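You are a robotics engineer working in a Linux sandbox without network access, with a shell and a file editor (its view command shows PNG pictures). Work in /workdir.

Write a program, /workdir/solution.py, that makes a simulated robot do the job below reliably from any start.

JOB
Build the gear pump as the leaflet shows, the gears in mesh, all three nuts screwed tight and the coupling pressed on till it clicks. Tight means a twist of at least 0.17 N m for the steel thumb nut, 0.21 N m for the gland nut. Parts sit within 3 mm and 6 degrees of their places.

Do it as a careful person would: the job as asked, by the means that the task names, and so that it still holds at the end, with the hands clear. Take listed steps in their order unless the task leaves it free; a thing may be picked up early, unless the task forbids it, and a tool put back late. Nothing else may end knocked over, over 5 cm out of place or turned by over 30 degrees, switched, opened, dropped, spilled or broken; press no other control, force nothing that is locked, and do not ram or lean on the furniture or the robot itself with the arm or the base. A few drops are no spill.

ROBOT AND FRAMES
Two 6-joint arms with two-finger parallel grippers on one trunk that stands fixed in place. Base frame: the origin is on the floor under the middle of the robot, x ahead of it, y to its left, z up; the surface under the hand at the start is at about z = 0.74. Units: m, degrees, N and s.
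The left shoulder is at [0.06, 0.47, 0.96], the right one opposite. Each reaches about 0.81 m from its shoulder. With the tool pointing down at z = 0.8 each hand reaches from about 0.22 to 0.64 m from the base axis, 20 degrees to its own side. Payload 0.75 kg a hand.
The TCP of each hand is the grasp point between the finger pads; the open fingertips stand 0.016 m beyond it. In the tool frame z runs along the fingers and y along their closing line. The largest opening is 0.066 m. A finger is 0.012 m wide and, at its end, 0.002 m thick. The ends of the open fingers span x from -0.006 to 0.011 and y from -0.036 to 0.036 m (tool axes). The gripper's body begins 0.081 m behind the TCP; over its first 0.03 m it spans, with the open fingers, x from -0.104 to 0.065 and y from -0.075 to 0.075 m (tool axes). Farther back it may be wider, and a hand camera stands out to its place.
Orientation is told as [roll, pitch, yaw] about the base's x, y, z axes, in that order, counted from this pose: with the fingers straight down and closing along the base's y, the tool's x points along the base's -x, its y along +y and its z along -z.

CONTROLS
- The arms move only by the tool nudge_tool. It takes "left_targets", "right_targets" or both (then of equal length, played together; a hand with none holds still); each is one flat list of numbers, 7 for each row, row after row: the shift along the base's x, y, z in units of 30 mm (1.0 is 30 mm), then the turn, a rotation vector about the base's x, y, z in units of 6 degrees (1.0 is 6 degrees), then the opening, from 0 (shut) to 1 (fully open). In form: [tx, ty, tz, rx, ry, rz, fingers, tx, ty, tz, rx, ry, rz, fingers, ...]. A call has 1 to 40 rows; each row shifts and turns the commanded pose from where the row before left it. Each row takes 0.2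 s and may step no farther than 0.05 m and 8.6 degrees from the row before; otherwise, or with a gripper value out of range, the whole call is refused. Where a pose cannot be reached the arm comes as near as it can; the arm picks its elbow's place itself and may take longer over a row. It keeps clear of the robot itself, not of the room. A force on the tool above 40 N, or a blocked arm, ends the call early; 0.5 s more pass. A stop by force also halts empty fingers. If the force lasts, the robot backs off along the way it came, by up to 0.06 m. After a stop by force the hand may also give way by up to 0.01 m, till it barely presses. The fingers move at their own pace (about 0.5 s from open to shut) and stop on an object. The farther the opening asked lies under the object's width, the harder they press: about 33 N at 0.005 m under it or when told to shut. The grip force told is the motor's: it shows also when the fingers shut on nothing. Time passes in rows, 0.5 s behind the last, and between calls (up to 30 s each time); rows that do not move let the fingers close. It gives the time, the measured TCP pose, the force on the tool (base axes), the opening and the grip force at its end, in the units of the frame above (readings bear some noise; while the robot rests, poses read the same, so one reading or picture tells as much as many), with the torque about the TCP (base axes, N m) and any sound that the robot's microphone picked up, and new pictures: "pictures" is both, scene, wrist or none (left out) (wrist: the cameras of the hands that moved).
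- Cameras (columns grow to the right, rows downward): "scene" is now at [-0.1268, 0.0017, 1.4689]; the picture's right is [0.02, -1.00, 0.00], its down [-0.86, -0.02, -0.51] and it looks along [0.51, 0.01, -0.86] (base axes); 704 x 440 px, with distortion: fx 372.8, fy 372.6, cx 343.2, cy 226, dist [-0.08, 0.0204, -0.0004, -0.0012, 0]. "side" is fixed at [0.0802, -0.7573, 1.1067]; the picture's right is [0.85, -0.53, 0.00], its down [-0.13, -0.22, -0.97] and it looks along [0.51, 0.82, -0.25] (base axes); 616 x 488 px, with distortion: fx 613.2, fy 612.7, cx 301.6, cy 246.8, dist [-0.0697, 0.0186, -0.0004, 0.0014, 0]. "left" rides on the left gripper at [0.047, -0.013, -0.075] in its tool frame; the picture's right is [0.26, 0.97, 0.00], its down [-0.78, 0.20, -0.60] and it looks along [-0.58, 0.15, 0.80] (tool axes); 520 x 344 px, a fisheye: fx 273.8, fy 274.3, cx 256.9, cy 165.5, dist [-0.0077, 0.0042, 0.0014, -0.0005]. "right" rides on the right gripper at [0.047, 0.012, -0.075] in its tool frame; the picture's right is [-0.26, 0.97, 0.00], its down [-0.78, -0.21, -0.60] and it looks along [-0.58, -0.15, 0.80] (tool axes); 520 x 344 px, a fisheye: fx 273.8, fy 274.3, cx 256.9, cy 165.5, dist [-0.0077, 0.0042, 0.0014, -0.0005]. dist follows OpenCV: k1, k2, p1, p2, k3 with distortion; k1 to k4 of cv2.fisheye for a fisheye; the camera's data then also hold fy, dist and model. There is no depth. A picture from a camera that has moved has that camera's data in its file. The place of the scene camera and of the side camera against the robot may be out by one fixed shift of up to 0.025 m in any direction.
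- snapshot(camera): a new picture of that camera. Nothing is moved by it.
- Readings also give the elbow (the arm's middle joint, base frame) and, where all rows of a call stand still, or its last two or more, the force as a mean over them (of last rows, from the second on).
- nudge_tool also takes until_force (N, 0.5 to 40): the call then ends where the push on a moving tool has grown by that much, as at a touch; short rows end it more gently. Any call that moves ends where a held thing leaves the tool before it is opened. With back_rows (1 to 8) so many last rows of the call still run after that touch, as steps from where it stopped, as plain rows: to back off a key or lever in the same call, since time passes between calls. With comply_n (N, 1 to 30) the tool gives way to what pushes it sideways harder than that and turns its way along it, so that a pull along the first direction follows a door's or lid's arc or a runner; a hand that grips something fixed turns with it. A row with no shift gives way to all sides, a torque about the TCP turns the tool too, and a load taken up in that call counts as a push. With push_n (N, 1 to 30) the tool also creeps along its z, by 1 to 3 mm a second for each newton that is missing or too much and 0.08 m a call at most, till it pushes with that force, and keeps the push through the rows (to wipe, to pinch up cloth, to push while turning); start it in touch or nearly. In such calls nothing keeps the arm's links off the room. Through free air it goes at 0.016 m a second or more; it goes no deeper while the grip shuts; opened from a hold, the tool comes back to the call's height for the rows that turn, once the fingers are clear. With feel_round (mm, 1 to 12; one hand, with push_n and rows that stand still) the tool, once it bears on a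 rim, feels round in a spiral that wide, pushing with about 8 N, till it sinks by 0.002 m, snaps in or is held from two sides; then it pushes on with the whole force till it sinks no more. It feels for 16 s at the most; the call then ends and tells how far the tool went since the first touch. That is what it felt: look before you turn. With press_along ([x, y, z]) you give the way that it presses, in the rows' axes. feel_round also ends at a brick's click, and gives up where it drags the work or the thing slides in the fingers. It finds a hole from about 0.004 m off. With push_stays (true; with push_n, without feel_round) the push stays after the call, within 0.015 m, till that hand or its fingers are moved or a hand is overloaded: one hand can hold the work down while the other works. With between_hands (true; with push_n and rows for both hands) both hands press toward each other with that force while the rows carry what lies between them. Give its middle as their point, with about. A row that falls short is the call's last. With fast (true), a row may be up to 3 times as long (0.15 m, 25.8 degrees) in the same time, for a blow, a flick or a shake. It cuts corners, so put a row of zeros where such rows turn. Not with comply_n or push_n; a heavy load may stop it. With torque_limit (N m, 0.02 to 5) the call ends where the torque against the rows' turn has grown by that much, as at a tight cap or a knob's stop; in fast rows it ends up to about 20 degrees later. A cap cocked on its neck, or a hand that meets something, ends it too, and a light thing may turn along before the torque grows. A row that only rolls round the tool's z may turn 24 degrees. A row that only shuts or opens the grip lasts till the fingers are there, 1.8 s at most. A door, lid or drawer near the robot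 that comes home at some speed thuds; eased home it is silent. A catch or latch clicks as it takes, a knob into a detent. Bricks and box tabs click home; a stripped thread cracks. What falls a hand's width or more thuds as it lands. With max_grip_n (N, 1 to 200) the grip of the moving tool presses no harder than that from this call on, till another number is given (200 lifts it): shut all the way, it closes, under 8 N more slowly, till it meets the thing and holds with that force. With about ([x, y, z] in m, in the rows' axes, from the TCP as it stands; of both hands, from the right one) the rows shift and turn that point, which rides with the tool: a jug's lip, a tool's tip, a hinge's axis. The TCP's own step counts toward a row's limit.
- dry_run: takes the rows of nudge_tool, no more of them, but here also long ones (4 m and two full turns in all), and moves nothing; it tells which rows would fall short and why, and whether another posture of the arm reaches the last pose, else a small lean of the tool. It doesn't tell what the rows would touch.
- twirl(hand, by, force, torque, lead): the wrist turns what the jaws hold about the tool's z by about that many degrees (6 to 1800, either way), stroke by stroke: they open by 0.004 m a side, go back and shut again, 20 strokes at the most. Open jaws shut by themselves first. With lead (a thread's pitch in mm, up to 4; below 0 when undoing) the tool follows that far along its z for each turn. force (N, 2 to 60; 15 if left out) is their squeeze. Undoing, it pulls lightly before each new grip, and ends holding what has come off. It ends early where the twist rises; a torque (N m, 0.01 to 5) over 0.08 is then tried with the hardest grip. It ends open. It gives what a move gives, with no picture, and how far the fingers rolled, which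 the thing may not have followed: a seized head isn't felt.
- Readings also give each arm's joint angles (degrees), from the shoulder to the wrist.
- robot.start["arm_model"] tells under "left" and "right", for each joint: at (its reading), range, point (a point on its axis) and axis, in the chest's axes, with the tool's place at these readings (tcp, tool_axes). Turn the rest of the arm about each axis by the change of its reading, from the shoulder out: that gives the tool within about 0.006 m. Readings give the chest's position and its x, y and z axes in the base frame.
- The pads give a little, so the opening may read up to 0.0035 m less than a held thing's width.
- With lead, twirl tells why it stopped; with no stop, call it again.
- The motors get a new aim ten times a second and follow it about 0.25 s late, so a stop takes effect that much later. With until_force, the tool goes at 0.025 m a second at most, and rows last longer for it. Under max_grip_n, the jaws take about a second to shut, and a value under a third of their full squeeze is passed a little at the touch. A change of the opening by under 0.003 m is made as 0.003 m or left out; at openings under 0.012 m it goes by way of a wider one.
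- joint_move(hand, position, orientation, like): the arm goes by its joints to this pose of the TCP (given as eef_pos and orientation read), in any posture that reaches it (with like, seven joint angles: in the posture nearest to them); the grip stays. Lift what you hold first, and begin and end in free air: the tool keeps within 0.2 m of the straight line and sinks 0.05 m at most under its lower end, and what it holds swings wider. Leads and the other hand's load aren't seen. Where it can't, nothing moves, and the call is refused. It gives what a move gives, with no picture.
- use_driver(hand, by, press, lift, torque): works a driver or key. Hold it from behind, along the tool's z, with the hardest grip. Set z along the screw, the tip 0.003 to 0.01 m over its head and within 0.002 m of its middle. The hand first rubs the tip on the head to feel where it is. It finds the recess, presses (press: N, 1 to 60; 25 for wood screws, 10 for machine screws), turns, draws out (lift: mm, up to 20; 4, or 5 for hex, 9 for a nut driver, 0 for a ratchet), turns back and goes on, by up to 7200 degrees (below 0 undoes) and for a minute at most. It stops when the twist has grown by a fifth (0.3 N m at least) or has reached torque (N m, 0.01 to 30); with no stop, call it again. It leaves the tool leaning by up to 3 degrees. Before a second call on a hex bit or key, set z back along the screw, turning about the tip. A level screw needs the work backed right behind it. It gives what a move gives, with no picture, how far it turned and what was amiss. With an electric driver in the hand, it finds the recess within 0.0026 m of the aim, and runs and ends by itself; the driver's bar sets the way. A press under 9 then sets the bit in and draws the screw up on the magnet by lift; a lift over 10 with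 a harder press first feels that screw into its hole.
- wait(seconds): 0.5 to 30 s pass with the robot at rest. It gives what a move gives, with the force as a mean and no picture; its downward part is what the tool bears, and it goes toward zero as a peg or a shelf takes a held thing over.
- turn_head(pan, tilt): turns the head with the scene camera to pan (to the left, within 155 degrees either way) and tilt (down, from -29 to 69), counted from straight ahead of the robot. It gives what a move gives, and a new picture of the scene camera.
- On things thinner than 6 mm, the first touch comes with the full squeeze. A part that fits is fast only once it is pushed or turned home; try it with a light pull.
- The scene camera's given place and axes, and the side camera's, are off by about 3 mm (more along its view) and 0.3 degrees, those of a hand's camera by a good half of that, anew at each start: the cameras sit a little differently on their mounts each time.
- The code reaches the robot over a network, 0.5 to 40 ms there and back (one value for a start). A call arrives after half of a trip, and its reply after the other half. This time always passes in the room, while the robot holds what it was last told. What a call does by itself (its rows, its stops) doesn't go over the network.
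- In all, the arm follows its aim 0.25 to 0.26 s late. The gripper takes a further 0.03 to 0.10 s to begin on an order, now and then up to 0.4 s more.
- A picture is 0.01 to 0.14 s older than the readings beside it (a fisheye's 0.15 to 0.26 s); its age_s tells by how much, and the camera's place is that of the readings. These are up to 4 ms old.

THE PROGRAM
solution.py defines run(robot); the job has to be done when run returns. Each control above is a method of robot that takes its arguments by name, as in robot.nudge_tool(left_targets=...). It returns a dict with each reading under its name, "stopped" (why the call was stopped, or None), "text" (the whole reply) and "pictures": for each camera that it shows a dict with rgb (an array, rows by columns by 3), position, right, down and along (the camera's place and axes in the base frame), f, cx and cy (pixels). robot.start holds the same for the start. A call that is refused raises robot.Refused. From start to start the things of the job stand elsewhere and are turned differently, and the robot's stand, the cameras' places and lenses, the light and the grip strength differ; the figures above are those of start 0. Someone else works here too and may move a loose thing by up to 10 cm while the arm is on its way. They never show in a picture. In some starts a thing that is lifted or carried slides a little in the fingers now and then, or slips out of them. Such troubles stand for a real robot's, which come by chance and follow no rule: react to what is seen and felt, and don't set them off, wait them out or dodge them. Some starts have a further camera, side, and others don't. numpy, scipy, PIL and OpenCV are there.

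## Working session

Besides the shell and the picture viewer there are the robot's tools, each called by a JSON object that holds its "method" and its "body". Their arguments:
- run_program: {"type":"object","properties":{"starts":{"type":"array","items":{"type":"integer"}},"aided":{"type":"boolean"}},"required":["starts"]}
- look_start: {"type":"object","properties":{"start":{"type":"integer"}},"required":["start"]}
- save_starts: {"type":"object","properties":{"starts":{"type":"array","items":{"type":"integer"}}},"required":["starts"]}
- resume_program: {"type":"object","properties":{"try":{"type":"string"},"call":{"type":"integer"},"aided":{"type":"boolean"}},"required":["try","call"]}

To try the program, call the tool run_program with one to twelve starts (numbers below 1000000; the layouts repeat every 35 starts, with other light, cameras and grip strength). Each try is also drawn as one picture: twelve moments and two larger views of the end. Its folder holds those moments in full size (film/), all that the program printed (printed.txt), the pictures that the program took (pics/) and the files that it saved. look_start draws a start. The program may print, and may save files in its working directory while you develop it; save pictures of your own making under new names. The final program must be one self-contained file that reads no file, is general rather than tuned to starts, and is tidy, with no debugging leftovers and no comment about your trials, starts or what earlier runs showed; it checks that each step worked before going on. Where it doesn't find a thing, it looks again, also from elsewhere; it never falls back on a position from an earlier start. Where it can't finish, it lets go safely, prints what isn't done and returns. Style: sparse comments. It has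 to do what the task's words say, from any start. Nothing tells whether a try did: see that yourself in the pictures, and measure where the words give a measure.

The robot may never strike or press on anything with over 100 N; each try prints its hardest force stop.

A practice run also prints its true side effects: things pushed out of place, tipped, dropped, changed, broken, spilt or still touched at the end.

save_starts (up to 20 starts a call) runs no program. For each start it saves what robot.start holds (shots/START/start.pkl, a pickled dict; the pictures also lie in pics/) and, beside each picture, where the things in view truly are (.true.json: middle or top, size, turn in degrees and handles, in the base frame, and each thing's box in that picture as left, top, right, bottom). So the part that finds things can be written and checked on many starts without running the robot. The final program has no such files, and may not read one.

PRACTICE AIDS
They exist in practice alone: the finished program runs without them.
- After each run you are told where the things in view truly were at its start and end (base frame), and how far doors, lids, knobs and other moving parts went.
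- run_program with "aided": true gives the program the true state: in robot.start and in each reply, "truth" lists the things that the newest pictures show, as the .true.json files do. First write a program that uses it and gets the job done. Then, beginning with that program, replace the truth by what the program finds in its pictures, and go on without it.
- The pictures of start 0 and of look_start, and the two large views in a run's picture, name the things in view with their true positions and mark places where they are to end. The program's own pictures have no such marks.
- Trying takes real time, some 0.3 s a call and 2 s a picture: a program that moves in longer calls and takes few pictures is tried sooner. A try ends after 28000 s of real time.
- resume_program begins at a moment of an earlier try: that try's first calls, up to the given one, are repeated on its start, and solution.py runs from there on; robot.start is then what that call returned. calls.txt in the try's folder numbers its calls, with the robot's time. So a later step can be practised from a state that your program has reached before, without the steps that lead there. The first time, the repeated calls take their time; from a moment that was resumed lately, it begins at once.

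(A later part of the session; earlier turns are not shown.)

```bash
cd /workdir; ls; wc -l src/*.py tools/devhead.py exp5.py; cat mk.sh
```

```text
__pycache__
exp1.py
exp2.py
exp3.py
exp4.py
exp5.py
mk.sh
pics
runs
shots
solution.py
src
start0
tools
   84 src/a_geom.py
  244 src/b_vision.py
  104 src/c_models.py
  100 src/d_chain.py
  126 src/e_arm.py
   40 tools/devhead.py
   64 exp5.py
  762 total
#!/bin/sh
cat src/[a-y]_*.py tools/devhead.py "$@" > solution.py && python3 -m py_compile solution.py
```

```bash
cd /workdir; cat src/a_geom.py src/b_vision.py
```

```text
"""Builds the gear pump with two soft arms, steering each hand by its own camera."""
import cv2
import numpy as np
from scipy import ndimage
from scipy.spatial import ConvexHull
from scipy.spatial.transform import Rotation

MM = 1e-3
DEG = np.pi / 180
DOWN = np.diag([-1.0, 1.0, -1.0])
UP = np.array([0.0, 0.0, 1.0])


# ---------------------------------------------------------------- geometry

def rot(vector):
    return cv2.Rodrigues(np.asarray(vector, float))[0]


def rotvec(matrix):
    return Rotation.from_matrix(matrix).as_rotvec()


def frame(p=(0, 0, 0), R=np.eye(3)):
    T = np.eye(4)
    T[:3, :3], T[:3, 3] = R, p
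    return T


def inv(T):
    return frame(-T[:3, :3].T @ T[:3, 3], T[:3, :3].T)


def apply(T, points):
    return np.asarray(points) @ T[:3, :3].T + T[:3, 3]


def step(v):
    return frame(v[:3], rot(v[3:]))


def unstep(T):
    return np.r_[T[:3, 3], rotvec(T[:3, :3])]


def adjoint(T):
    """Carries a small step in frame T over to T's parent frame."""
    R = T[:3, :3]
    return np.block([[R, np.cross(T[:3, 3], R.T).T], [np.zeros((3, 3)), R]])


def upright(p, yaw=0.0):
    return frame(p, rot(UP * yaw))


def shifted(T, d):
    return frame(T[:3, 3] + d, T[:3, :3])


def yaw_of(T):
    return np.arctan2(T[1, 0] - T[0, 1], T[0, 0] + T[1, 1])


def tilt_of(T):
    return np.arccos(np.clip(T[2, 2], -1, 1))


def wrap(angle, period=2 * np.pi):
    return (angle + period / 2) % period - period / 2


def unit(v):
    return v / (np.linalg.norm(v, axis=-1, keepdims=True) + 1e-12)


def spread(*sigma):
    """Covariance of a pose from its sigmas: three in mm, three in degrees."""
    return np.diag((np.array(sigma, float) * np.repeat([MM, DEG], 3)) ** 2)


def leaning(p, heading, lean):
    """Tool pose with level jaws, its fingers leaning from straight down toward heading."""
    return frame(p, rot(UP * heading) @ rot([0, -lean, 0]) @ DOWN)


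# ---------------------------------------------------------------- pictures

class View:
    """One picture with its lens model."""

    def __init__(self, picture):
        self.rgb = np.asarray(picture["rgb"], np.float32)
        self.focal = np.array([picture["f"], picture.get("fy", picture["f"])])
        self.centre = np.array([picture["cx"], picture["cy"]])
        self.dist = np.r_[np.asarray(picture.get("dist", []), float), np.zeros(5)]
        self.fisheye = picture.get("model") == "fisheye"
        u, _, v = np.linalg.svd(np.array([picture[k] for k in ("right", "down", "along")], float).T)
        self.pose = frame(picture["position"], u @ v)
        self.free = np.zeros(self.rgb.shape[:2], np.uint8)
        self.free[3:-3, 3:-3] = 1
        soft = np.sqrt(cv2.GaussianBlur(self.rgb, (0, 0), 0.7) + 8)
        soft *= 10 / np.percentile(soft, 75, axis=(0, 1))
        self.dx = cv2.Scharr(soft.astype(np.float32), -1, 1, 0) / 32
        self.dy = cv2.Scharr(soft.astype(np.float32), -1, 0, 1) / 32
        self.noise = float(np.median(np.abs(self.dx))) * 1.5 + 0.005

    def project(self, X):
        d = self.dist
        if self.fisheye:
            r = np.hypot(X[..., 0], X[..., 1]) + 1e-12
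            a = np.arctan2(r, X[..., 2])
            xy = X[..., :2] * (a * np.polyval([*d[3::-1], 1], a * a) / r)[..., None]
        else:
            xy = X[..., :2] / np.maximum(X[..., 2:], 1e-3)
            xy = xy + self._radial(xy)
        return xy * self.focal + self.centre

    def _radial(self, xy):
        d, x, y = self.dist, xy[..., 0], xy[..., 1]
        r2 = np.minimum(x * x + y * y, 3.0)
        k = r2 * (d[0] + r2 * (d[1] + r2 * d[4]))
        return np.stack([x * k + 2 * d[2] * x * y + d[3] * (r2 + 2 * x * x),
                         y * k + 2 * d[3] * x * y + d[2] * (r2 + 2 * y * y)], -1)

    def rays(self, uv):
        bent = (np.asarray(uv, float) - self.centre) / self.focal
        if self.fisheye:
            r = np.linalg.norm(bent, axis=-1, keepdims=True) + 1e-12
            a = r
            for _ in range(5):
                a = r / np.polyval([*self.dist[3::-1], 1], a * a)
            return np.concatenate([bent / r * np.sin(a), np.cos(a)], -1)
        xy = bent
        for _ in range(10):
            xy = bent - self._radial(xy)
        return unit(np.concatenate([xy, np.ones_like(xy[..., :1])], -1))

    def pixels(self, points):
        return self.project(apply(inv(self.pose), points))

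    def on_level(self, uv, z):
        ray = self.rays(uv) @ self.pose[:3, :3].T
        return self.pose[:3, 3] + ray * (z - self.pose[2, 3]) / np.minimum(ray[..., 2:], -1e-3)

    def sample(self, image, uv, mode=cv2.INTER_LINEAR):
        uv = np.asarray(uv, np.float32)
        flat = uv.reshape(-1, uv.shape[-2], 2) if uv.ndim > 2 else uv[None]
        out = cv2.remap(image, flat[..., 0], flat[..., 1], mode)
        return out.reshape(uv.shape[:-1] + image.shape[2:])

    def is_free(self, uv):
        return self.sample(self.free, uv, cv2.INTER_NEAREST) > 0

    def cover(self, X, margin=3):
        """Marks the picture of the convex hull of X (camera axes) as hidden."""
        i, j = np.triu_indices(len(X), 1)
        t = np.linspace(0, 1, 7)[:, None, None]
        X = (X[i] * t + X[j] * (1 - t)).reshape(-1, 3)
        hull = cv2.convexHull(np.round(self.project(X[X[:, 2] > 0])).astype(np.int32))
        cv2.fillConvexPoly(self.free, hull, 0)
        cv2.polylines(self.free, [hull], True, 0, 2 * margin)

    def contrast(self, uv, normal, sign):
        """Edge strength across normal; sign says whether the far side is brighter (0: either)."""
        g = (self.sample(self.dx, uv, cv2.INTER_CUBIC) * normal[..., :1]
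             + self.sample(self.dy, uv, cv2.INTER_CUBIC) * normal[..., 1:])
        return np.where(g.sum(-1) * sign < 0, 0, np.linalg.norm(g, axis=-1)) * self.is_free(uv)


# ---------------------------------------------------------------- shapes and their fit

def circle(x, y, r, n=40):
    a = np.arange(n) * 2 * np.pi / n
    return np.stack([x + r * np.cos(a), y + r * np.sin(a)], 1)


class Shape:
    """Edges and convex blocks of a thing, given in mm; outlines run anticlockwise."""

    def __init__(self):
        self.edges = np.zeros((0, 8))
        self.blocks = []

    def line(self, points, sign=0, weight=1.0, closed=True, gap=1.0):
        points = np.asarray(points, float)
        if closed:
            points = np.vstack([points, points[:1]])
        along = np.r_[0, np.cumsum(np.linalg.norm(np.diff(points, axis=0), axis=1))]
        n = max(3, int(along[-1] / gap))
        s = (np.arange(n) + 0.5) * along[-1] / n
        k = np.searchsorted(along, s) - 1
        tangent = unit(points[k + 1] - points[k])
        at = points[k] + tangent * (s - along[k])[:, None]
        self.edges = np.vstack([self.edges, np.c_[at * MM, tangent, np.full(n, sign), np.full(n, weight)]])
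        return self

    def rim(self, outline, z, sign=0, weight=1.0):
        return self.line(np.c_[outline, np.full(len(outline), z)], sign, weight)

    def block(self, outline, z0, z1, top=1.0, foot=1.0, side=1.0):
        for z, weight in ((z1, top), (z0, foot)):
            if weight:
                self.rim(outline, z, weight=weight)
        outline = outline * MM
        run = np.roll(outline, -1, 0) - outline
        normal = unit(np.c_[run[:, 1], -run[:, 0]])
        planes = np.vstack([np.c_[normal, np.zeros(len(run)), (normal * outline).sum(1)],
                            [0, 0, 1, z1 * MM], [0, 0, -1, -z0 * MM]])
        self.blocks.append((outline, planes, z0 * MM, z1 * MM, side))
        return self

    def outline_from(self, eye):
        """All edges, with the blocks' upright silhouettes as they are seen from eye."""
        rows = [self.edges]
        for outline, planes, z0, z1, side in self.blocks:
            facing = planes[:-2, :3] @ eye > planes[:-2, 3]
            for k in np.nonzero(facing != np.roll(facing, 1))[0] if side else ():
                z = np.arange(z0 + MM, z1 - 0.9 * MM, MM)
                rows.append(np.array([[*outline[k], h, 0, 0, 1, 0, side] for h in z]).reshape(-1, 8))
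        return np.vstack(rows)

    def hides(self, eye, points):
        hidden = np.zeros(len(points), bool)
        for _, planes, *_ in self.blocks:
            start = planes[:, :3] @ eye - planes[:, 3] + 0.15 * MM
            rate = (points - eye) @ planes[:, :3].T
            t = -start / np.where(np.abs(rate) < 1e-12, 1e-12, rate)
            enter = np.where(rate < 0, t, 0).max(1)
            hidden |= enter < np.minimum(np.where(rate >= 0, t, 1).min(1), 1)
        return hidden


class Outline:
    """The visible edge points of some placed shapes, in the frame that is being fitted."""

    def __init__(self, view, T, things, screens=(), spacing=2.5):
        eye = inv(T)[:3, 3]
        rows = []
        for shape, place in things:
            e = shape.outline_from(apply(inv(place), eye))
            rows.append(np.c_[apply(place, e[:, :3]), e[:, 3:6] @ place[:3, :3].T, e[:, 6:]])
        e = np.vstack(rows)
        X = apply(T, e[:, :3])
        uv = view.project(X)
        run = view.project(apply(T, e[:, :3] + e[:, 3:6] * MM)) - uv
        length = np.linalg.norm(run, axis=1)
        keep = view.is_free(uv) & (X[:, 2] > 0.01)
        keep &= np.diff(np.floor(np.cumsum(np.minimum(length / spacing, 1))), prepend=0) > 0
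        for shape, place in [*things, *screens]:
            k = np.nonzero(keep)[0]
            keep[k] = ~shape.hides(apply(inv(place), eye), apply(inv(place), e[k, :3]))
        self.points, self.sign, self.weight = e[keep, :3], e[keep, 6], e[keep, 7]
        self.uv, self.tangent = uv[keep], unit(run[keep])
        self.normal = np.c_[-self.tangent[:, 1], self.tangent[:, 0]]

    def __len__(self):
        return len(self.points)

    def slopes(self, view, T):
        """Picture motion of each point for a small step of the frame."""
        moved = [view.project(apply(T @ step(d), self.points)) for d in np.eye(6) * 1e-5]
        return (np.stack(moved, -1) - self.uv[..., None]) / 1e-5

    def match(self, view, reach):
        """Offset along the normal to the likeliest edge within reach pixels, and its quality."""
        s = np.arange(-reach - 1, reach + 1.01, 0.5)
        uv = self.uv[:, None] + s[:, None] * self.normal[:, None]
        g = np.mean([view.contrast(uv + t * self.tangent[:, None], self.normal[:, None], self.sign[:, None])
                     for t in (-1.0, 0.0, 1.0)], 0)
        a, b, c = g[:, :-2], g[:, 1:-1], g[:, 2:]
        quality = b * b / (b * b + (5 * view.noise) ** 2) * ((b > a) & (b >= c) & (np.minimum(a, c) > 0))
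        k = (quality * b ** 0.3 * np.exp(-(s[1:-1] / reach) ** 2)).argmax(1)
        i = np.arange(len(k))
        a, b, c = a[i, k], b[i, k], c[i, k]
        return s[1:-1][k] + 0.25 * (a - c) / np.minimum(a - 2 * b + c, -1e-9), quality[i, k]

    def shifts(self, view, reach, count):
        """The picture shifts at which the outline lies best on edges."""
        s = np.arange(-reach, reach + 0.1, 1.0)
        grid = np.stack(np.meshgrid(s, s), -1).reshape(-1, 2)
        k = np.unique(np.linspace(0, len(self) - 1, 250).astype(int))
        g = view.contrast(self.uv[k, None] + grid, self.normal[k, None], self.sign[k, None])
        score = (self.weight[k] @ (g / (g + 8 * view.noise))).reshape(len(s), len(s))
        score = cv2.GaussianBlur(score, (0, 0), 0.8)
        peaks = np.nonzero((score == ndimage.maximum_filter(score, 5)).ravel())[0]
        return grid[peaks[np.argsort(-score.ravel()[peaks])[:count]]]


class Fit:
    """A fitted pose; info is what the picture tells of it, support the share of edges found."""

    def __init__(self, pose, info=np.zeros((6, 6)), support=0.0, count=0.0, strain=0.0):
        self.pose, self.info, self.support, self.count, self.strain = pose, info, support, count, strain


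def fit(view, guess, cov, things, screens=(), search=0, tries=3, reach=4.0):
    """Fits the pose (world axes) of placed shapes; cov is the doubt about guess in its own axes."""
    T0 = inv(view.pose) @ guess
    prior = np.linalg.inv(cov + np.eye(6) * 1e-12)

    def outline(T):
        back = inv(view.pose @ T)
        return Outline(view, T, things, [(shape, back @ place) for shape, place in screens])

    def settle(T):
        for r in (reach, reach, (reach + 2) / 2, 2.0, 1.5, 1.5):
            o = outline(T)
            if len(o) < 8:
                return Fit(guess)
            offset, quality = o.match(view, r)
            J = np.einsum("ni,nij->nj", o.normal, o.slopes(view, T))
            off, d = unstep(inv(T0) @ T), np.zeros(6)
            for width in (r, r / 2, r / 3, r / 3):
                w = o.weight * quality / (1 + ((offset - J @ d) / width) ** 2) ** 2
                info = (J.T * w) @ J / 0.8 ** 2
                d = np.linalg.solve(info + prior, (J.T * w) @ offset / 0.8 ** 2 - prior @ off)
            T = T @ step(d)
        found = (o.weight * quality) @ (np.abs(offset - J @ d) < 0.8)
        return Fit(view.pose @ T, info, found / o.weight.sum(), found, (off + d) @ prior @ (off + d))

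    starts = [T0]
    o = outline(T0)
    if search and len(o) >= 8:
        J = o.slopes(view, T0).reshape(-1, 6)
        gain = np.linalg.solve(J.T @ J * 10 / len(o) + prior, J.T * 10 / len(o))
        starts += [T0 @ step(gain @ np.tile(s, len(o))) for s in o.shifts(view, search, tries)]
    return max((settle(T) for T in starts), key=lambda f: f.count * f.support - 0.5 * f.strain)
```

```bash
cd /workdir; cat src/c_models.py src/d_chain.py
```

```text
# ---------------------------------------------------------------- the things, in mm

def rectangle(x0, x1, y0, y1):
    return np.array([[x0, y0], [x1, y0], [x1, y1], [x0, y1]], float)


def lozenge(extra=0.0):
    half, flat, end, radius = 28 + extra, 26.95, 54.0, 13 + extra
    d = np.array([half, flat - end])
    a = np.arctan2(d[1], d[0]) + np.arccos(radius / np.linalg.norm(d))
    t = np.linspace(a, np.pi - a, 14)
    side = np.vstack([[half, flat], np.c_[radius * np.cos(t), end + radius * np.sin(t)], [-half, flat]])
    return np.vstack([side, -side])


BORE, DOWEL, STUD = (0.0, 12.5), (14.0, 36.0), (0.0, 54.0)
BODY_TOP, STUD_TOP, CASE_TOP, COVER_TOP = 42.0, 78.6, 58.0, 68.0
HERE = np.eye(4)


def jig_shape():
    s = Shape().block(rectangle(-51.64, 51.64, -91.59, 91.59), 1.2, 10.9, top=0.6)
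    s.rim(rectangle(-48.71, -37.99, 16.28, 67.36), 10.9, -1, 0.5)
    s.block(lozenge(0.14), 10.9, BODY_TOP, foot=0, side=0.3).block(rectangle(-52, 52, -8, 8), 17, 33, 0, 0, 0)
    for b in (-1, 1):
        for a in (-1, 1):
            s.rim(circle(a * 40, b * 80, 5.11), 15.3, -1, 0.5)
        s.rim(circle(0, b * BORE[1], 7.86), BODY_TOP, 1, 1.5)
        s.rim(circle(DOWEL[0], b * DOWEL[1], 3.56), BODY_TOP, 1, 1.5)
        s.block(circle(0, b * STUD[1], 3, 24), BODY_TOP, STUD_TOP, top=0.3, foot=0, side=0.3)
    return s


def plate_shape(height):
    s = Shape().block(lozenge(), 0, height, foot=0.5, side=0.3)
    for b in (-1, 1):
        s.rim(circle(0, b * STUD[1], 3.25), height, 1, 2).rim(circle(DOWEL[0], b * DOWEL[1], 4.0), height, 1, 2)
    return s


def case_shape():
    s, a = plate_shape(16), np.linspace(-0.45, np.pi + 0.45, 30)
    for b in (-1, 1):
        s.line(np.c_[b * 15.35 * np.cos(a), b * (BORE[1] + 15.35 * np.sin(a)), np.full(30, 16)], 0, 0.7, False)
    return s


def cover_shape():
    s = plate_shape(9.8).block(circle(0, -BORE[1], 7.5), 9.8, 18.9, foot=0.2, side=0.2)
    return s.block(circle(0, BORE[1], 11.0), 9.8, 23.2, foot=0.2, side=0.2).rim(circle(0, BORE[1], 7.85), 23.2, 1, 0.7)


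def gear_shape(length):
    s = Shape().block(circle(0, 0, 9.4, 10), 11, 26, 0, 0, 0)
    for k in range(10):
        tooth = np.array([[9.4, -1.8], [12, -1.7], [14.9, -0.3], [14.9, 0.3], [12, 1.7], [9.4, 1.8]])
        tooth = tooth @ rot(UP * k * np.pi / 5)[:2, :2].T
        s.block(tooth, 11, 26, 0, 0, 0.7)
        for z in (11, 26):
            s.line(np.c_[tooth, np.full(6, z)], 0, 0.7, False)
    s.block(circle(0, 0, 4, 24), 1, 11, 0, 0.5, 0.5)
    return s.block(circle(0, 0, 4, 24), 26, length - 1, 0, 0, 0.5).rim(circle(0, 0, 2.85), length, 0, 0.5)


JIG, CASE, COVER, DRIVE, IDLER = jig_shape(), case_shape(), cover_shape(), gear_shape(82), gear_shape(43.5)
RACK = Shape().block(rectangle(-20.2, 20.2, -105.5, 105.5), 0, 15.2, foot=0.3, side=0.3)
BUSH = Shape().block(circle(0, 0, 7.66), 0.7, 14).rim(circle(0, 0, 4.1), 14, 1, 0.7)
SEAL = Shape().block(circle(0, 0, 7.26), 0.5, 14).rim(circle(0, 0, 4.1), 14, 1, 0.7)
PIN = Shape().block(circle(0, 0, 3.9, 24), 1, 36, 0, 0.5, 1).rim(circle(0, 0, 2.6), 37, 0, 0.5)
NUT = Shape().block(circle(0, 0, 11), 10, 19.6, 0, 0.4, 0.3).block(circle(0, 0, 7.5), 0, 10, 0, 0.4, 0.3)
NUT.rim(circle(0, 0, 10.45), 20).rim(circle(0, 0, 3.1), 19.7, 1, 1.5)
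GLAND = Shape().block(circle(0, 0, 14.9), 0, 19.5, top=0).rim(circle(0, 0, 14.54), 20).rim(circle(0, 0, 4.5), 19.6, 1)
COUPLING = Shape().block(circle(0, 0, 12.2), 0, 24)
COUPLING.rim(circle(0, 0, 12.2), 14.47, -1, 0.5).rim(circle(0, 0, 12.2), 12.25, 1, 0.5)

FINGER_EDGES = [[(8.72, 2.28, 15.92), (16.08, 17.07, -20), 0.12, 0.9], [(-0.94, 0, 15.78), (8.57, 0.09, 15.83), 0.2, 0.8],
                [(-13.59, 3.4, -20), (-0.93, 0, 15.78), 0.0, 0.9]]
FINGER_HULLS = [np.array([[8.7, 0, 16], [8.7, 2.3, 16], [-0.9, 0, 16], [-0.9, 2.3, 16],
                          [22, 29, -48], [22, 5, -48], [-28, 7, -60], [-28, 30, -60]]),
                np.array([[x, y, z] for y in (5, 33)
                          for x, z in ((20, -43), (27, -45), (31, -52), (29, -60), (25, -72), (-24, -72), (-28, -55))])]


def finger_shape(width):
    s = Shape()
    for side in (-1, 1):
        for a, b, t0, t1 in FINGER_EDGES:
            ends = np.array([np.add(a, t * np.subtract(b, a)) for t in (t0, t1)])
            s.line(((ends + [0, width / MM / 2, 0]) * [1, side, 1])[::side], -1, closed=False, gap=0.5)
    return s


def finger_hulls(width):
    return [(hull * MM + [0, width / 2, 0]) * [1, side, 1] for hull in FINGER_HULLS for side in (-1, 1)]


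def box(xs, ys, zs):
    return np.array([[x, y, z] for x in xs for y in ys for z in zs]) * MM


HAND_HULLS = [box((-104, 65), (-75, 75), (-81, -150)), box((35, 60), (-25, 25), (-65, -90))]
TIP = np.array([8.7, 0.0, 16.0]) * MM


# ---------------------------------------------------------------- kinematics

class Chain:
    """An arm's six joints, with the errors between its read and its true pose as a Kalman state."""

    JOINTS = [0, 1, 3, 4, 5, 6]
    ERRORS = np.r_[np.array([1.0, 1.2, 1.2, 3, 3, 3.5]) * DEG, 0.4 * DEG, 0.4 * DEG,
                   [12 * MM] * 3, 0.4 * DEG, 0.4 * DEG, 1.0 * DEG, [0.7 * MM] * 3, [0.15 * DEG] * 3]

    def __init__(self, start, side):
        model = start["arm_model"][side]
        chest = frame(start["chest position"], np.array(start["chest axes"]).T)
        self.zero = np.array(model["at"])[self.JOINTS] * DEG
        self.limits = np.array(model["range"])[self.JOINTS] * DEG
        self.points = apply(chest, np.array(model["point"])[self.JOINTS])
        self.axes = unit(np.array(model["axis"])[self.JOINTS] @ chest[:3, :3].T)
        u, _, v = np.linalg.svd(np.array(model["tool_axes"]).T)
        self.tool = chest @ frame(model["tcp"], u @ v)
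        self.shoulder = self.points[1]
        self.error = np.zeros(len(self.ERRORS))
        self.cov = np.diag(self.ERRORS ** 2)

    def forward(self, q):
        """The tool's pose as the motors read it, and its Jacobian."""
        T, axes, points = np.eye(4), [], []
        for axis, point, angle in zip(self.axes, self.points, q - self.zero):
            axes.append(T[:3, :3] @ axis)
            points.append(apply(T, point))
            R = rot(axis * angle)
            T = T @ frame(point - R @ point, R)
        T = T @ self.tool
        return T, np.vstack([np.cross(axes, T[:3, 3] - np.array(points)).T, np.transpose(axes)])

    def read(self, q):
        return self.forward(q)[0]

    def true(self, q, error=None):
        e = self.error if error is None else error
        lever = self.forward(q)[1][2, 1:3] / 0.5
        T = self.read(q + e[:6] + np.r_[0, e[6:8] * lever, 0, 0, 0])
        return frame(self.shoulder) @ step(e[8:14]) @ frame(-self.shoulder) @ T @ step(e[14:])

    def solve(self, goal, q, pose=None, damping=1e-7):
        """Joint angles near q that give the goal, or None."""
        q = np.array(q, float)
        for _ in range(40):
            T, J = self.forward(q)
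            T = pose(q) if pose else T
            miss = np.r_[goal[:3, 3] - T[:3, 3], rotvec(goal[:3, :3] @ T[:3, :3].T)]
            if np.abs(miss).max() < 2e-5:
                return q
            d = np.linalg.solve(J.T @ J + damping * np.eye(6), J.T @ miss)
            q += d * min(1, 0.4 / np.abs(d).max())
        return q if np.abs(miss).max() < 1e-3 else None

    def angles(self, reply, side):
        """Joint angles that agree best with both rounded readings, of the joints and of the tool."""
        q = np.array(reply[side + "_joint angles"])[self.JOINTS] * DEG
        R = Rotation.from_euler("xyz", reply[side + "_orientation"], degrees=True).as_matrix() @ DOWN
        T, J = self.forward(q)
        weight = np.repeat([0.04 * DEG / (0.05 * MM), 1], 3)
        miss = np.r_[reply[side + "_eef_pos"] - T[:3, 3], rotvec(R @ T[:3, :3].T)] * weight
        return q + np.linalg.lstsq(np.vstack([J * weight[:, None], np.eye(6)]), np.r_[miss, np.zeros(6)], rcond=None)[0]

    def stretch(self, pose):
        """Distance from the shoulder to the wrist."""
        return np.linalg.norm(apply(pose, [0, 0, -0.2]) - self.shoulder)

    def posture(self, goal):
        """The joint angles for a true pose that twist the wrist least, or None."""
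        toward = apply(goal, [0, 0, -0.2]) - self.shoulder
        seed = np.r_[np.arctan2(toward[1], toward[0]) * self.axes[0, 2], 0.6, 1.3, 0.1, 0.6, 0.0]
        q = self.solve(goal, seed, self.true)
        if q is None:
            return None
        options = [wrap(p) for p in (q, np.r_[q[:3], q[3] + np.pi, -q[4], q[5] + np.pi])]
        options = [p for p in options if np.all((p > self.limits[:, 0] + 0.05) & (p < self.limits[:, 1] - 0.05))]
        best = min(options, key=lambda p: abs(p[3]) + 0.5 * abs(p[5]), default=None)
        return None if best is None else self.solve(goal, best, self.true)

    def doubt(self, q, place):
        """How a place seen from the hand moves with each error, and its covariance."""
        back, seen = inv(place), inv(self.true(q)) @ place
        H = np.transpose([unstep(back @ self.true(q, self.error + d) @ seen) for d in np.eye(len(self.error)) * 1e-5]) / 1e-5
        return H, H @ self.cov @ H.T

    def learn(self, q, place, found):
        """Corrects the errors by a fit of something whose place is known."""
        self.cov[14:, 14:] += spread(0.1, 0.1, 0.1, 0.03, 0.03, 0.03)
        seen, before = inv(self.true(q)) @ found.pose, self.error
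        for _ in range(2):
            H, cov = self.doubt(q, place)
            miss = unstep(inv(place) @ self.true(q) @ seen) - H @ (self.error - before)
            cov += spread(0.15, 0.15, 0.15, 0.1, 0.1, 0.05)
            gain = self.cov @ H.T @ np.linalg.solve(np.eye(6) + found.info @ cov, found.info)
            self.error = before - gain @ miss
        self.cov = self.cov - gain @ H @ self.cov
        self.cov = (self.cov + self.cov.T) / 2
```

```bash
cd /workdir; cat src/e_arm.py tools/devhead.py exp5.py
```

```text
# ---------------------------------------------------------------- the arms

class Trouble(Exception):
    """A step didn't work."""


class Arm:
    """Moves one soft arm to true poses: each joint is led by as much as its friction holds it back."""

    OPEN = 0.066
    PLAY = np.array([0.10, 1.0, 0.42, 0.22, 0.25, 0.2]) * DEG
    DROOP = np.array([0.0, -0.45, -0.1, 0.0, 0.0, 0.0]) * DEG

    def __init__(self, robot, side):
        self.robot, self.side = robot, side
        self.chain = Chain(robot.start, side)
        self.lead = np.array([self.DROOP - self.PLAY, self.DROOP + self.PLAY])
        self.opening = self.OPEN
        self.note(robot.start)
        self.aim = self.q.copy()
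        picture = robot.start["pictures"][side]
        self.lens = inv(self.chain.read(self.q)) @ View(picture).pose
        self.lens_doubt = spread(1.2, 1.2, 2, 0.12, 0.12, 0.12)
        self.find_lens(picture)

    def note(self, reply):
        self.reply = reply
        self.q = self.chain.angles(reply, self.side)
        self.width = reply[self.side + "_grip_width"]
        self.squeeze = reply[self.side + "_grasp_force"]
        self.force = np.array(reply.get(self.side + "_mean force", reply[self.side + "_wrist_force"]))

    @property
    def pose(self):
        return self.chain.true(self.q)

    def find_lens(self, picture):
        """Finds how the camera sits on the hand from the edges of the fingers."""
        view, A = View(picture), adjoint(self.lens)
        view.pose = self.lens
        found = fit(view, HERE, A @ self.lens_doubt @ A.T, [(finger_shape(self.width), HERE)], search=12, reach=5)
        if found.support > 0.7:
            self.lens = inv(found.pose) @ self.lens
            self.lens_doubt = np.linalg.inv(np.linalg.inv(self.lens_doubt) + A.T @ found.info @ A)

    def look(self):
        self.note(self.robot.snapshot(camera=self.side))
        view = View(self.reply["pictures"][self.side])
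        view.pose = self.pose @ self.lens
        for hull in finger_hulls(self.width):
            view.cover(apply(inv(self.lens), hull))
        return view

    def drive(self, aims, still=0, **options):
        """Sends commanded joint angles as rows; says why the call was stopped, if it was."""
        rows, last = [], self.chain.read(self.aim)
        for aim in aims:
            T = self.chain.read(aim)
            row = np.r_[(T[:3, 3] - last[:3, 3]) / 0.03, rotvec(T[:3, :3] @ last[:3, :3].T) / (6 * DEG)]
            n = int(max(np.linalg.norm(row[:3]) / 1.6, np.linalg.norm(row[3:]) / 1.4)) + 1
            rows += [row / n] * n
            last, self.aim = T, aim
        rows += [np.zeros(6)] * still
        for k in range(0, len(rows), 40):
            flat = [float(v) for row in rows[k:k + 40] for v in (*row, self.opening / self.OPEN)]
            self.note(self.robot.nudge_tool(**{self.side + "_targets": flat}, **options))
            if self.reply["stopped"]:
                self.aim = self.q.copy()
                return self.reply["stopped"]
        return None

    def leads(self, path):
        """Commanded angles for a path of joint angles."""
        lead, at, aims = np.clip(self.aim - self.q, *self.lead), self.q, []
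        for q in path:
            moved = np.abs(q - at) > 0.25 * self.PLAY.clip(max=0.2 * DEG)
            lead = np.where(moved, np.where(q > at, self.lead[1], self.lead[0]), lead)
            at = np.where(moved, q, at)
            aims.append(q + lead)
        return aims

    def learn_leads(self, before, rate=0.6):
        moved, lead = self.q - before, self.aim - self.q
        for j in np.nonzero(np.abs(moved) > 0.08 * DEG)[0]:
            way = int(moved[j] > 0)
            change = rate * (lead[j] - self.lead[way, j])
            self.lead[way, j] += change
            self.lead[1 - way, j] += change * 0.3

    def follow(self, poses, free=True, **options):
        path = [self.q]
        for pose in poses:
            path.append(self.chain.solve(pose, path[-1], self.chain.true))
            if path[-1] is None:
                raise Trouble(f"the {self.side} arm can't reach a pose")
        stopped = self.drive(self.leads(path[1:]), **options)
        if free and not stopped:
            self.learn_leads(path[max(0, len(path) - 4)])
        return stopped

    def line(self, goal, pace=0.015, **options):
        """A straight way, pace metres a row."""
        start = self.pose
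        shift, turn = goal[:3, 3] - start[:3, 3], rotvec(goal[:3, :3] @ start[:3, :3].T)
        n = int(max(np.linalg.norm(shift) / pace, np.linalg.norm(turn) / (7 * DEG))) + 1
        return self.follow([frame(start[:3, 3] + shift * t, rot(turn * t) @ start[:3, :3])
                            for t in np.arange(1, n + 1) / n], **options)

    def jump(self, q):
        """Goes by the joints; this also makes the commanded pose known again."""
        before, aim = self.q, self.leads([q])[0]
        T = self.chain.read(aim)
        self.note(self.robot.joint_move(
            hand=self.side, position=T[:3, 3].tolist(), like=np.insert(aim / DEG, 2, 0).tolist(),
            orientation=Rotation.from_matrix(T[:3, :3] @ DOWN).as_euler("xyz", degrees=True).tolist()))
        self.aim = aim
        if self.reply["stopped"]:
            self.aim = self.q.copy()
        elif np.abs(q - before).max() < 10 * DEG:
            self.learn_leads(before)

    def grip(self, width, **options):
        self.opening = float(np.clip(width, 0, self.OPEN))
        self.drive([], still=1, **options)


# ======== dev hooks
import pickle, os, sys
np.set_printoptions(precision=2, suppress=True, linewidth=200)
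def show(v6): return np.asarray(v6) / np.repeat([MM, DEG], 3)
LOG = []
class Logged:
    def __init__(s, robot):
        s.r = robot; s.start = robot.start; s.Refused = robot.Refused; s.n = 0; s.last = robot.start; s.truth = {}
    def __getattr__(s, name):
        f = getattr(s.r, name)
        def call(**k):
            r = f(**k); s.n += 1; s.last = r
            LOG.append((name, k, {a: b for a, b in r.items() if a != 'pictures'}))
            extra = [l for l in r['text'].split('\n') if not l.startswith(('left_', 'right_', 'chest', 'head pan', 'time:', 'left joints', 'right joints', 'truth'))]
            if r.get('stopped') or (extra and name not in ('snapshot', 'turn_head')): print('   #', s.n, name, r.get('stopped'), '|', ' / '.join(extra)[:400])
            return r
        return call
def bright(v): return (255*(v.rgb/max(120,np.percentile(v.rgb,98))).clip(0,1)**.7).astype(np.uint8)
def draw(v,items,scale=2,crop=None,mask=True,text=''):
    im=bright(v)
    if mask: im[v.free==0]=(im[v.free==0]*[.8,.8,1]).astype(np.uint8)
    x0,y0,x1,y1=crop or (0,0,im.shape[1],im.shape[0])
    im=cv2.resize(im[y0:y1,x0:x1],None,fx=scale,fy=scale,interpolation=cv2.INTER_CUBIC)
    for it in items:
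        pose,things=it[:2];screens=it[2] if len(it)>2 else ()
        T=inv(v.pose)@pose;o=Outline(v,T,things,[(s,inv(pose)@p) for s,p in screens])
        if not len(o):continue
        off,q=o.match(v,1.5)
        for u,a,b in zip(o.uv,off,q):
            c=(0,255,0) if abs(a)<.8 and b>.4 else (255,0,0)
            p=((u-[x0,y0])+.5)*scale-.5
            cv2.circle(im,(int(p[0]*16),int(p[1]*16)),int(8*max(1,scale*.5)),c,-1,cv2.LINE_AA,4)
    cv2.putText(im,text,(3,14),0,.5,(255,255,0),1,cv2.LINE_AA)
    return im
NPIC=[0]
def dump(v,items,text='',scale=2):
    NPIC[0]+=1;os.makedirs('dbg',exist_ok=True)
    cv2.imwrite('dbg/%03d.jpg'%NPIC[0],draw(v,items,scale,text='%d %s'%(NPIC[0],text))[...,::-1],[1,88]);return NPIC[0]
JP=upright([.575,.03,.74])
def viewpoint(target,heading,lean,distance,arm):
    T=leaning(np.zeros(3),heading,lean);eye=arm.lens[:3,3]
    return shifted(T,target-apply(T,eye+unit(np.array([.016,0,.016])-eye)*distance))
def pinch(p,heading,lean,ahead=2*MM):
    T=leaning(np.zeros(3),heading,lean)
    return shifted(T,p-apply(T,TIP)-ahead*np.array([np.cos(heading),np.sin(heading),0]))
def see_jig(A,screens=(),v=None):
    v=v or A.look();H,c=A.chain.doubt(A.q,JP);big=np.sqrt(np.trace(c[:3,:3]))
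    f=fit(v,JP,4*c+spread(.5,.5,.5,.2,.2,.2),[(JIG,HERE)],screens,search=55 if big>.004 else 8,tries=8 if big>.004 else 2,reach=6 if big>.004 else 4)
    f=fit(v,f.pose,spread(5,5,5,2,2,2),[(JIG,HERE)],screens,reach=3)
    print('jig',show(unstep(inv(JP)@f.pose)),round(f.support,2),int(f.count),dump(v,[(f.pose,[(JIG,HERE)],screens)],'jig'))
    if f.support>.55:A.chain.learn(A.q,JP,f)
    v.pose=A.pose@A.lens
    return v
def report(A,G,tag,pt=np.zeros(3)):
    e=(apply(A.pose,pt)-apply(G,pt))/MM;print(f'{tag:10s}',A.robot.n,A.reply['time'],e,rotvec(A.pose[:3,:3]@G[:3,:3].T)/DEG,'lead',(A.aim-A.q)/DEG,'F',A.force,'w',A.width,A.squeeze);return e
def calibrate(A):
    sg=1 if A.side=='left' else -1
    for h,l,d in((40,8,.22),(10,12,.2),(72,18,.19),(42,-8,.2)):
        G=viewpoint(JP[:3,3]+[0,0,.03],-sg*h*DEG,l*DEG,d,A)
        while A.chain.stretch(G)>.59:G=frame(G[:3,3]+unit((A.chain.shoulder-G[:3,3])*[1,1,0])*.005,G[:3,:3])
        G[2,3]=max(G[2,3],.885)
        A.jump(A.chain.posture(G));report(A,G,'calib');A.drive([],1);see_jig(A)
def run(robot):
    robot=Logged(robot)
    L=Arm(robot,'left');R=Arm(robot,'right')
    R.jump(R.chain.posture(leaning([.3,-.3,1.],0,0)))
    calibrate(L)
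    B=[np.array(t['centre'])-[0,0,.007] for t in robot.start['truth'] if t['name']=='carbon bush']
    print(B)
    for b,sy,lean in zip(B,(1,-1),(35*DEG,40*DEG)):
        d=b-L.chain.shoulder;h=np.arctan2(d[1],d[0]);P=upright(b)
        G=pinch(b+[0,0,.005],h,lean)
        L.grip(.034)
        L.jump(L.chain.posture(shifted(G,[0,0,.9-G[2,3]])))
        Hv=shifted(G,-G[:3,2]*.03+[0,0,.005]);L.line(Hv,.025,still=1);report(L,Hv,'hover');print(L.q/DEG)
        v=L.look();f=fit(v,P,spread(3,3,1,.3,.3,.01),[(BUSH,HERE)],search=20);print('bush',show(unstep(inv(P)@f.pose)),f.support,dump(v,[(f.pose,[(BUSH,HERE)])]))
        P=upright(f.pose[:3,3]);G=pinch(P[:3,3]+[0,0,.005],h,lean)
        L.line(shifted(G,[0,0,.006]),.01);report(L,shifted(G,[0,0,.006]),'near')
        L.line(G,.003);report(L,G,'at')
        L.line(G,.003);report(L,G,'at')
        v=L.look();f=fit(v,P,spread(3,3,1,.3,.3,.01),[(BUSH,HERE)],search=10);print('bush',show(unstep(inv(P)@f.pose)),f.support,dump(v,[(f.pose,[(BUSH,HERE)])]))
        P=f.pose;L.grip(0);report(L,G,'shut');held=inv(L.pose)@P
        def inhand(v):
            g=L.pose@held;f=fit(v,g,spread(1.5,1.5,1,3,3,.01),[(BUSH,HERE)],search=6);print('held',show(unstep(inv(g)@f.pose)),f.support,dump(v,[(f.pose,[(BUSH,HERE)])]));return inv(L.pose)@f.pose
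        inhand(L.look())
        L.line(shifted(L.pose,[0,0,.88-G[2,3]]),.02,still=1);h2=inhand(L.look())
        T=JP@upright([0,sy*.0125,.042]);turn=(-30 if sy>0 else -42)*DEG-h
        def over(z):return shifted(T@upright([0,0,0],turn+yaw_of(P)),[0,0,z])@inv(held)
        print('stretch',L.chain.stretch(over(0)))
        L.jump(L.chain.posture(over(.07)));report(L,over(.07),'above',held[:3,3])
        L.line(over(.015),.015,still=1);report(L,over(.015),'15',held[:3,3])
        v=see_jig(L,[(BUSH,L.pose@held)]);held=inhand(v)
        for z in(.008,.004,.002,.002):
            L.line(over(z),.003);report(L,over(z),'%g'%z,held[:3,3])
        v=see_jig(L,[(BUSH,L.pose@held)]);inhand(v)
        for z in(-.001,-.003,-.004):
            L.line(over(z),.002,free=False);report(L,over(z),'%g'%z,held[:3,3])
        v=see_jig(L,[(BUSH,L.pose@held)]);inhand(v)
        L.grip(.026);L.drive([],2);dump(L.look(),[]);print([t for t in robot.last['truth'] if 'bush' in t['name']])
        L.line(shifted(L.pose,[0,0,.07]),.015);L.grip(.05);dump(L.look(),[]);print([t for t in robot.last['truth'] if 'bush' in t['name']])
    print(L.lead/DEG)
    pickle.dump(LOG,open('log.pkl','wb'))
```

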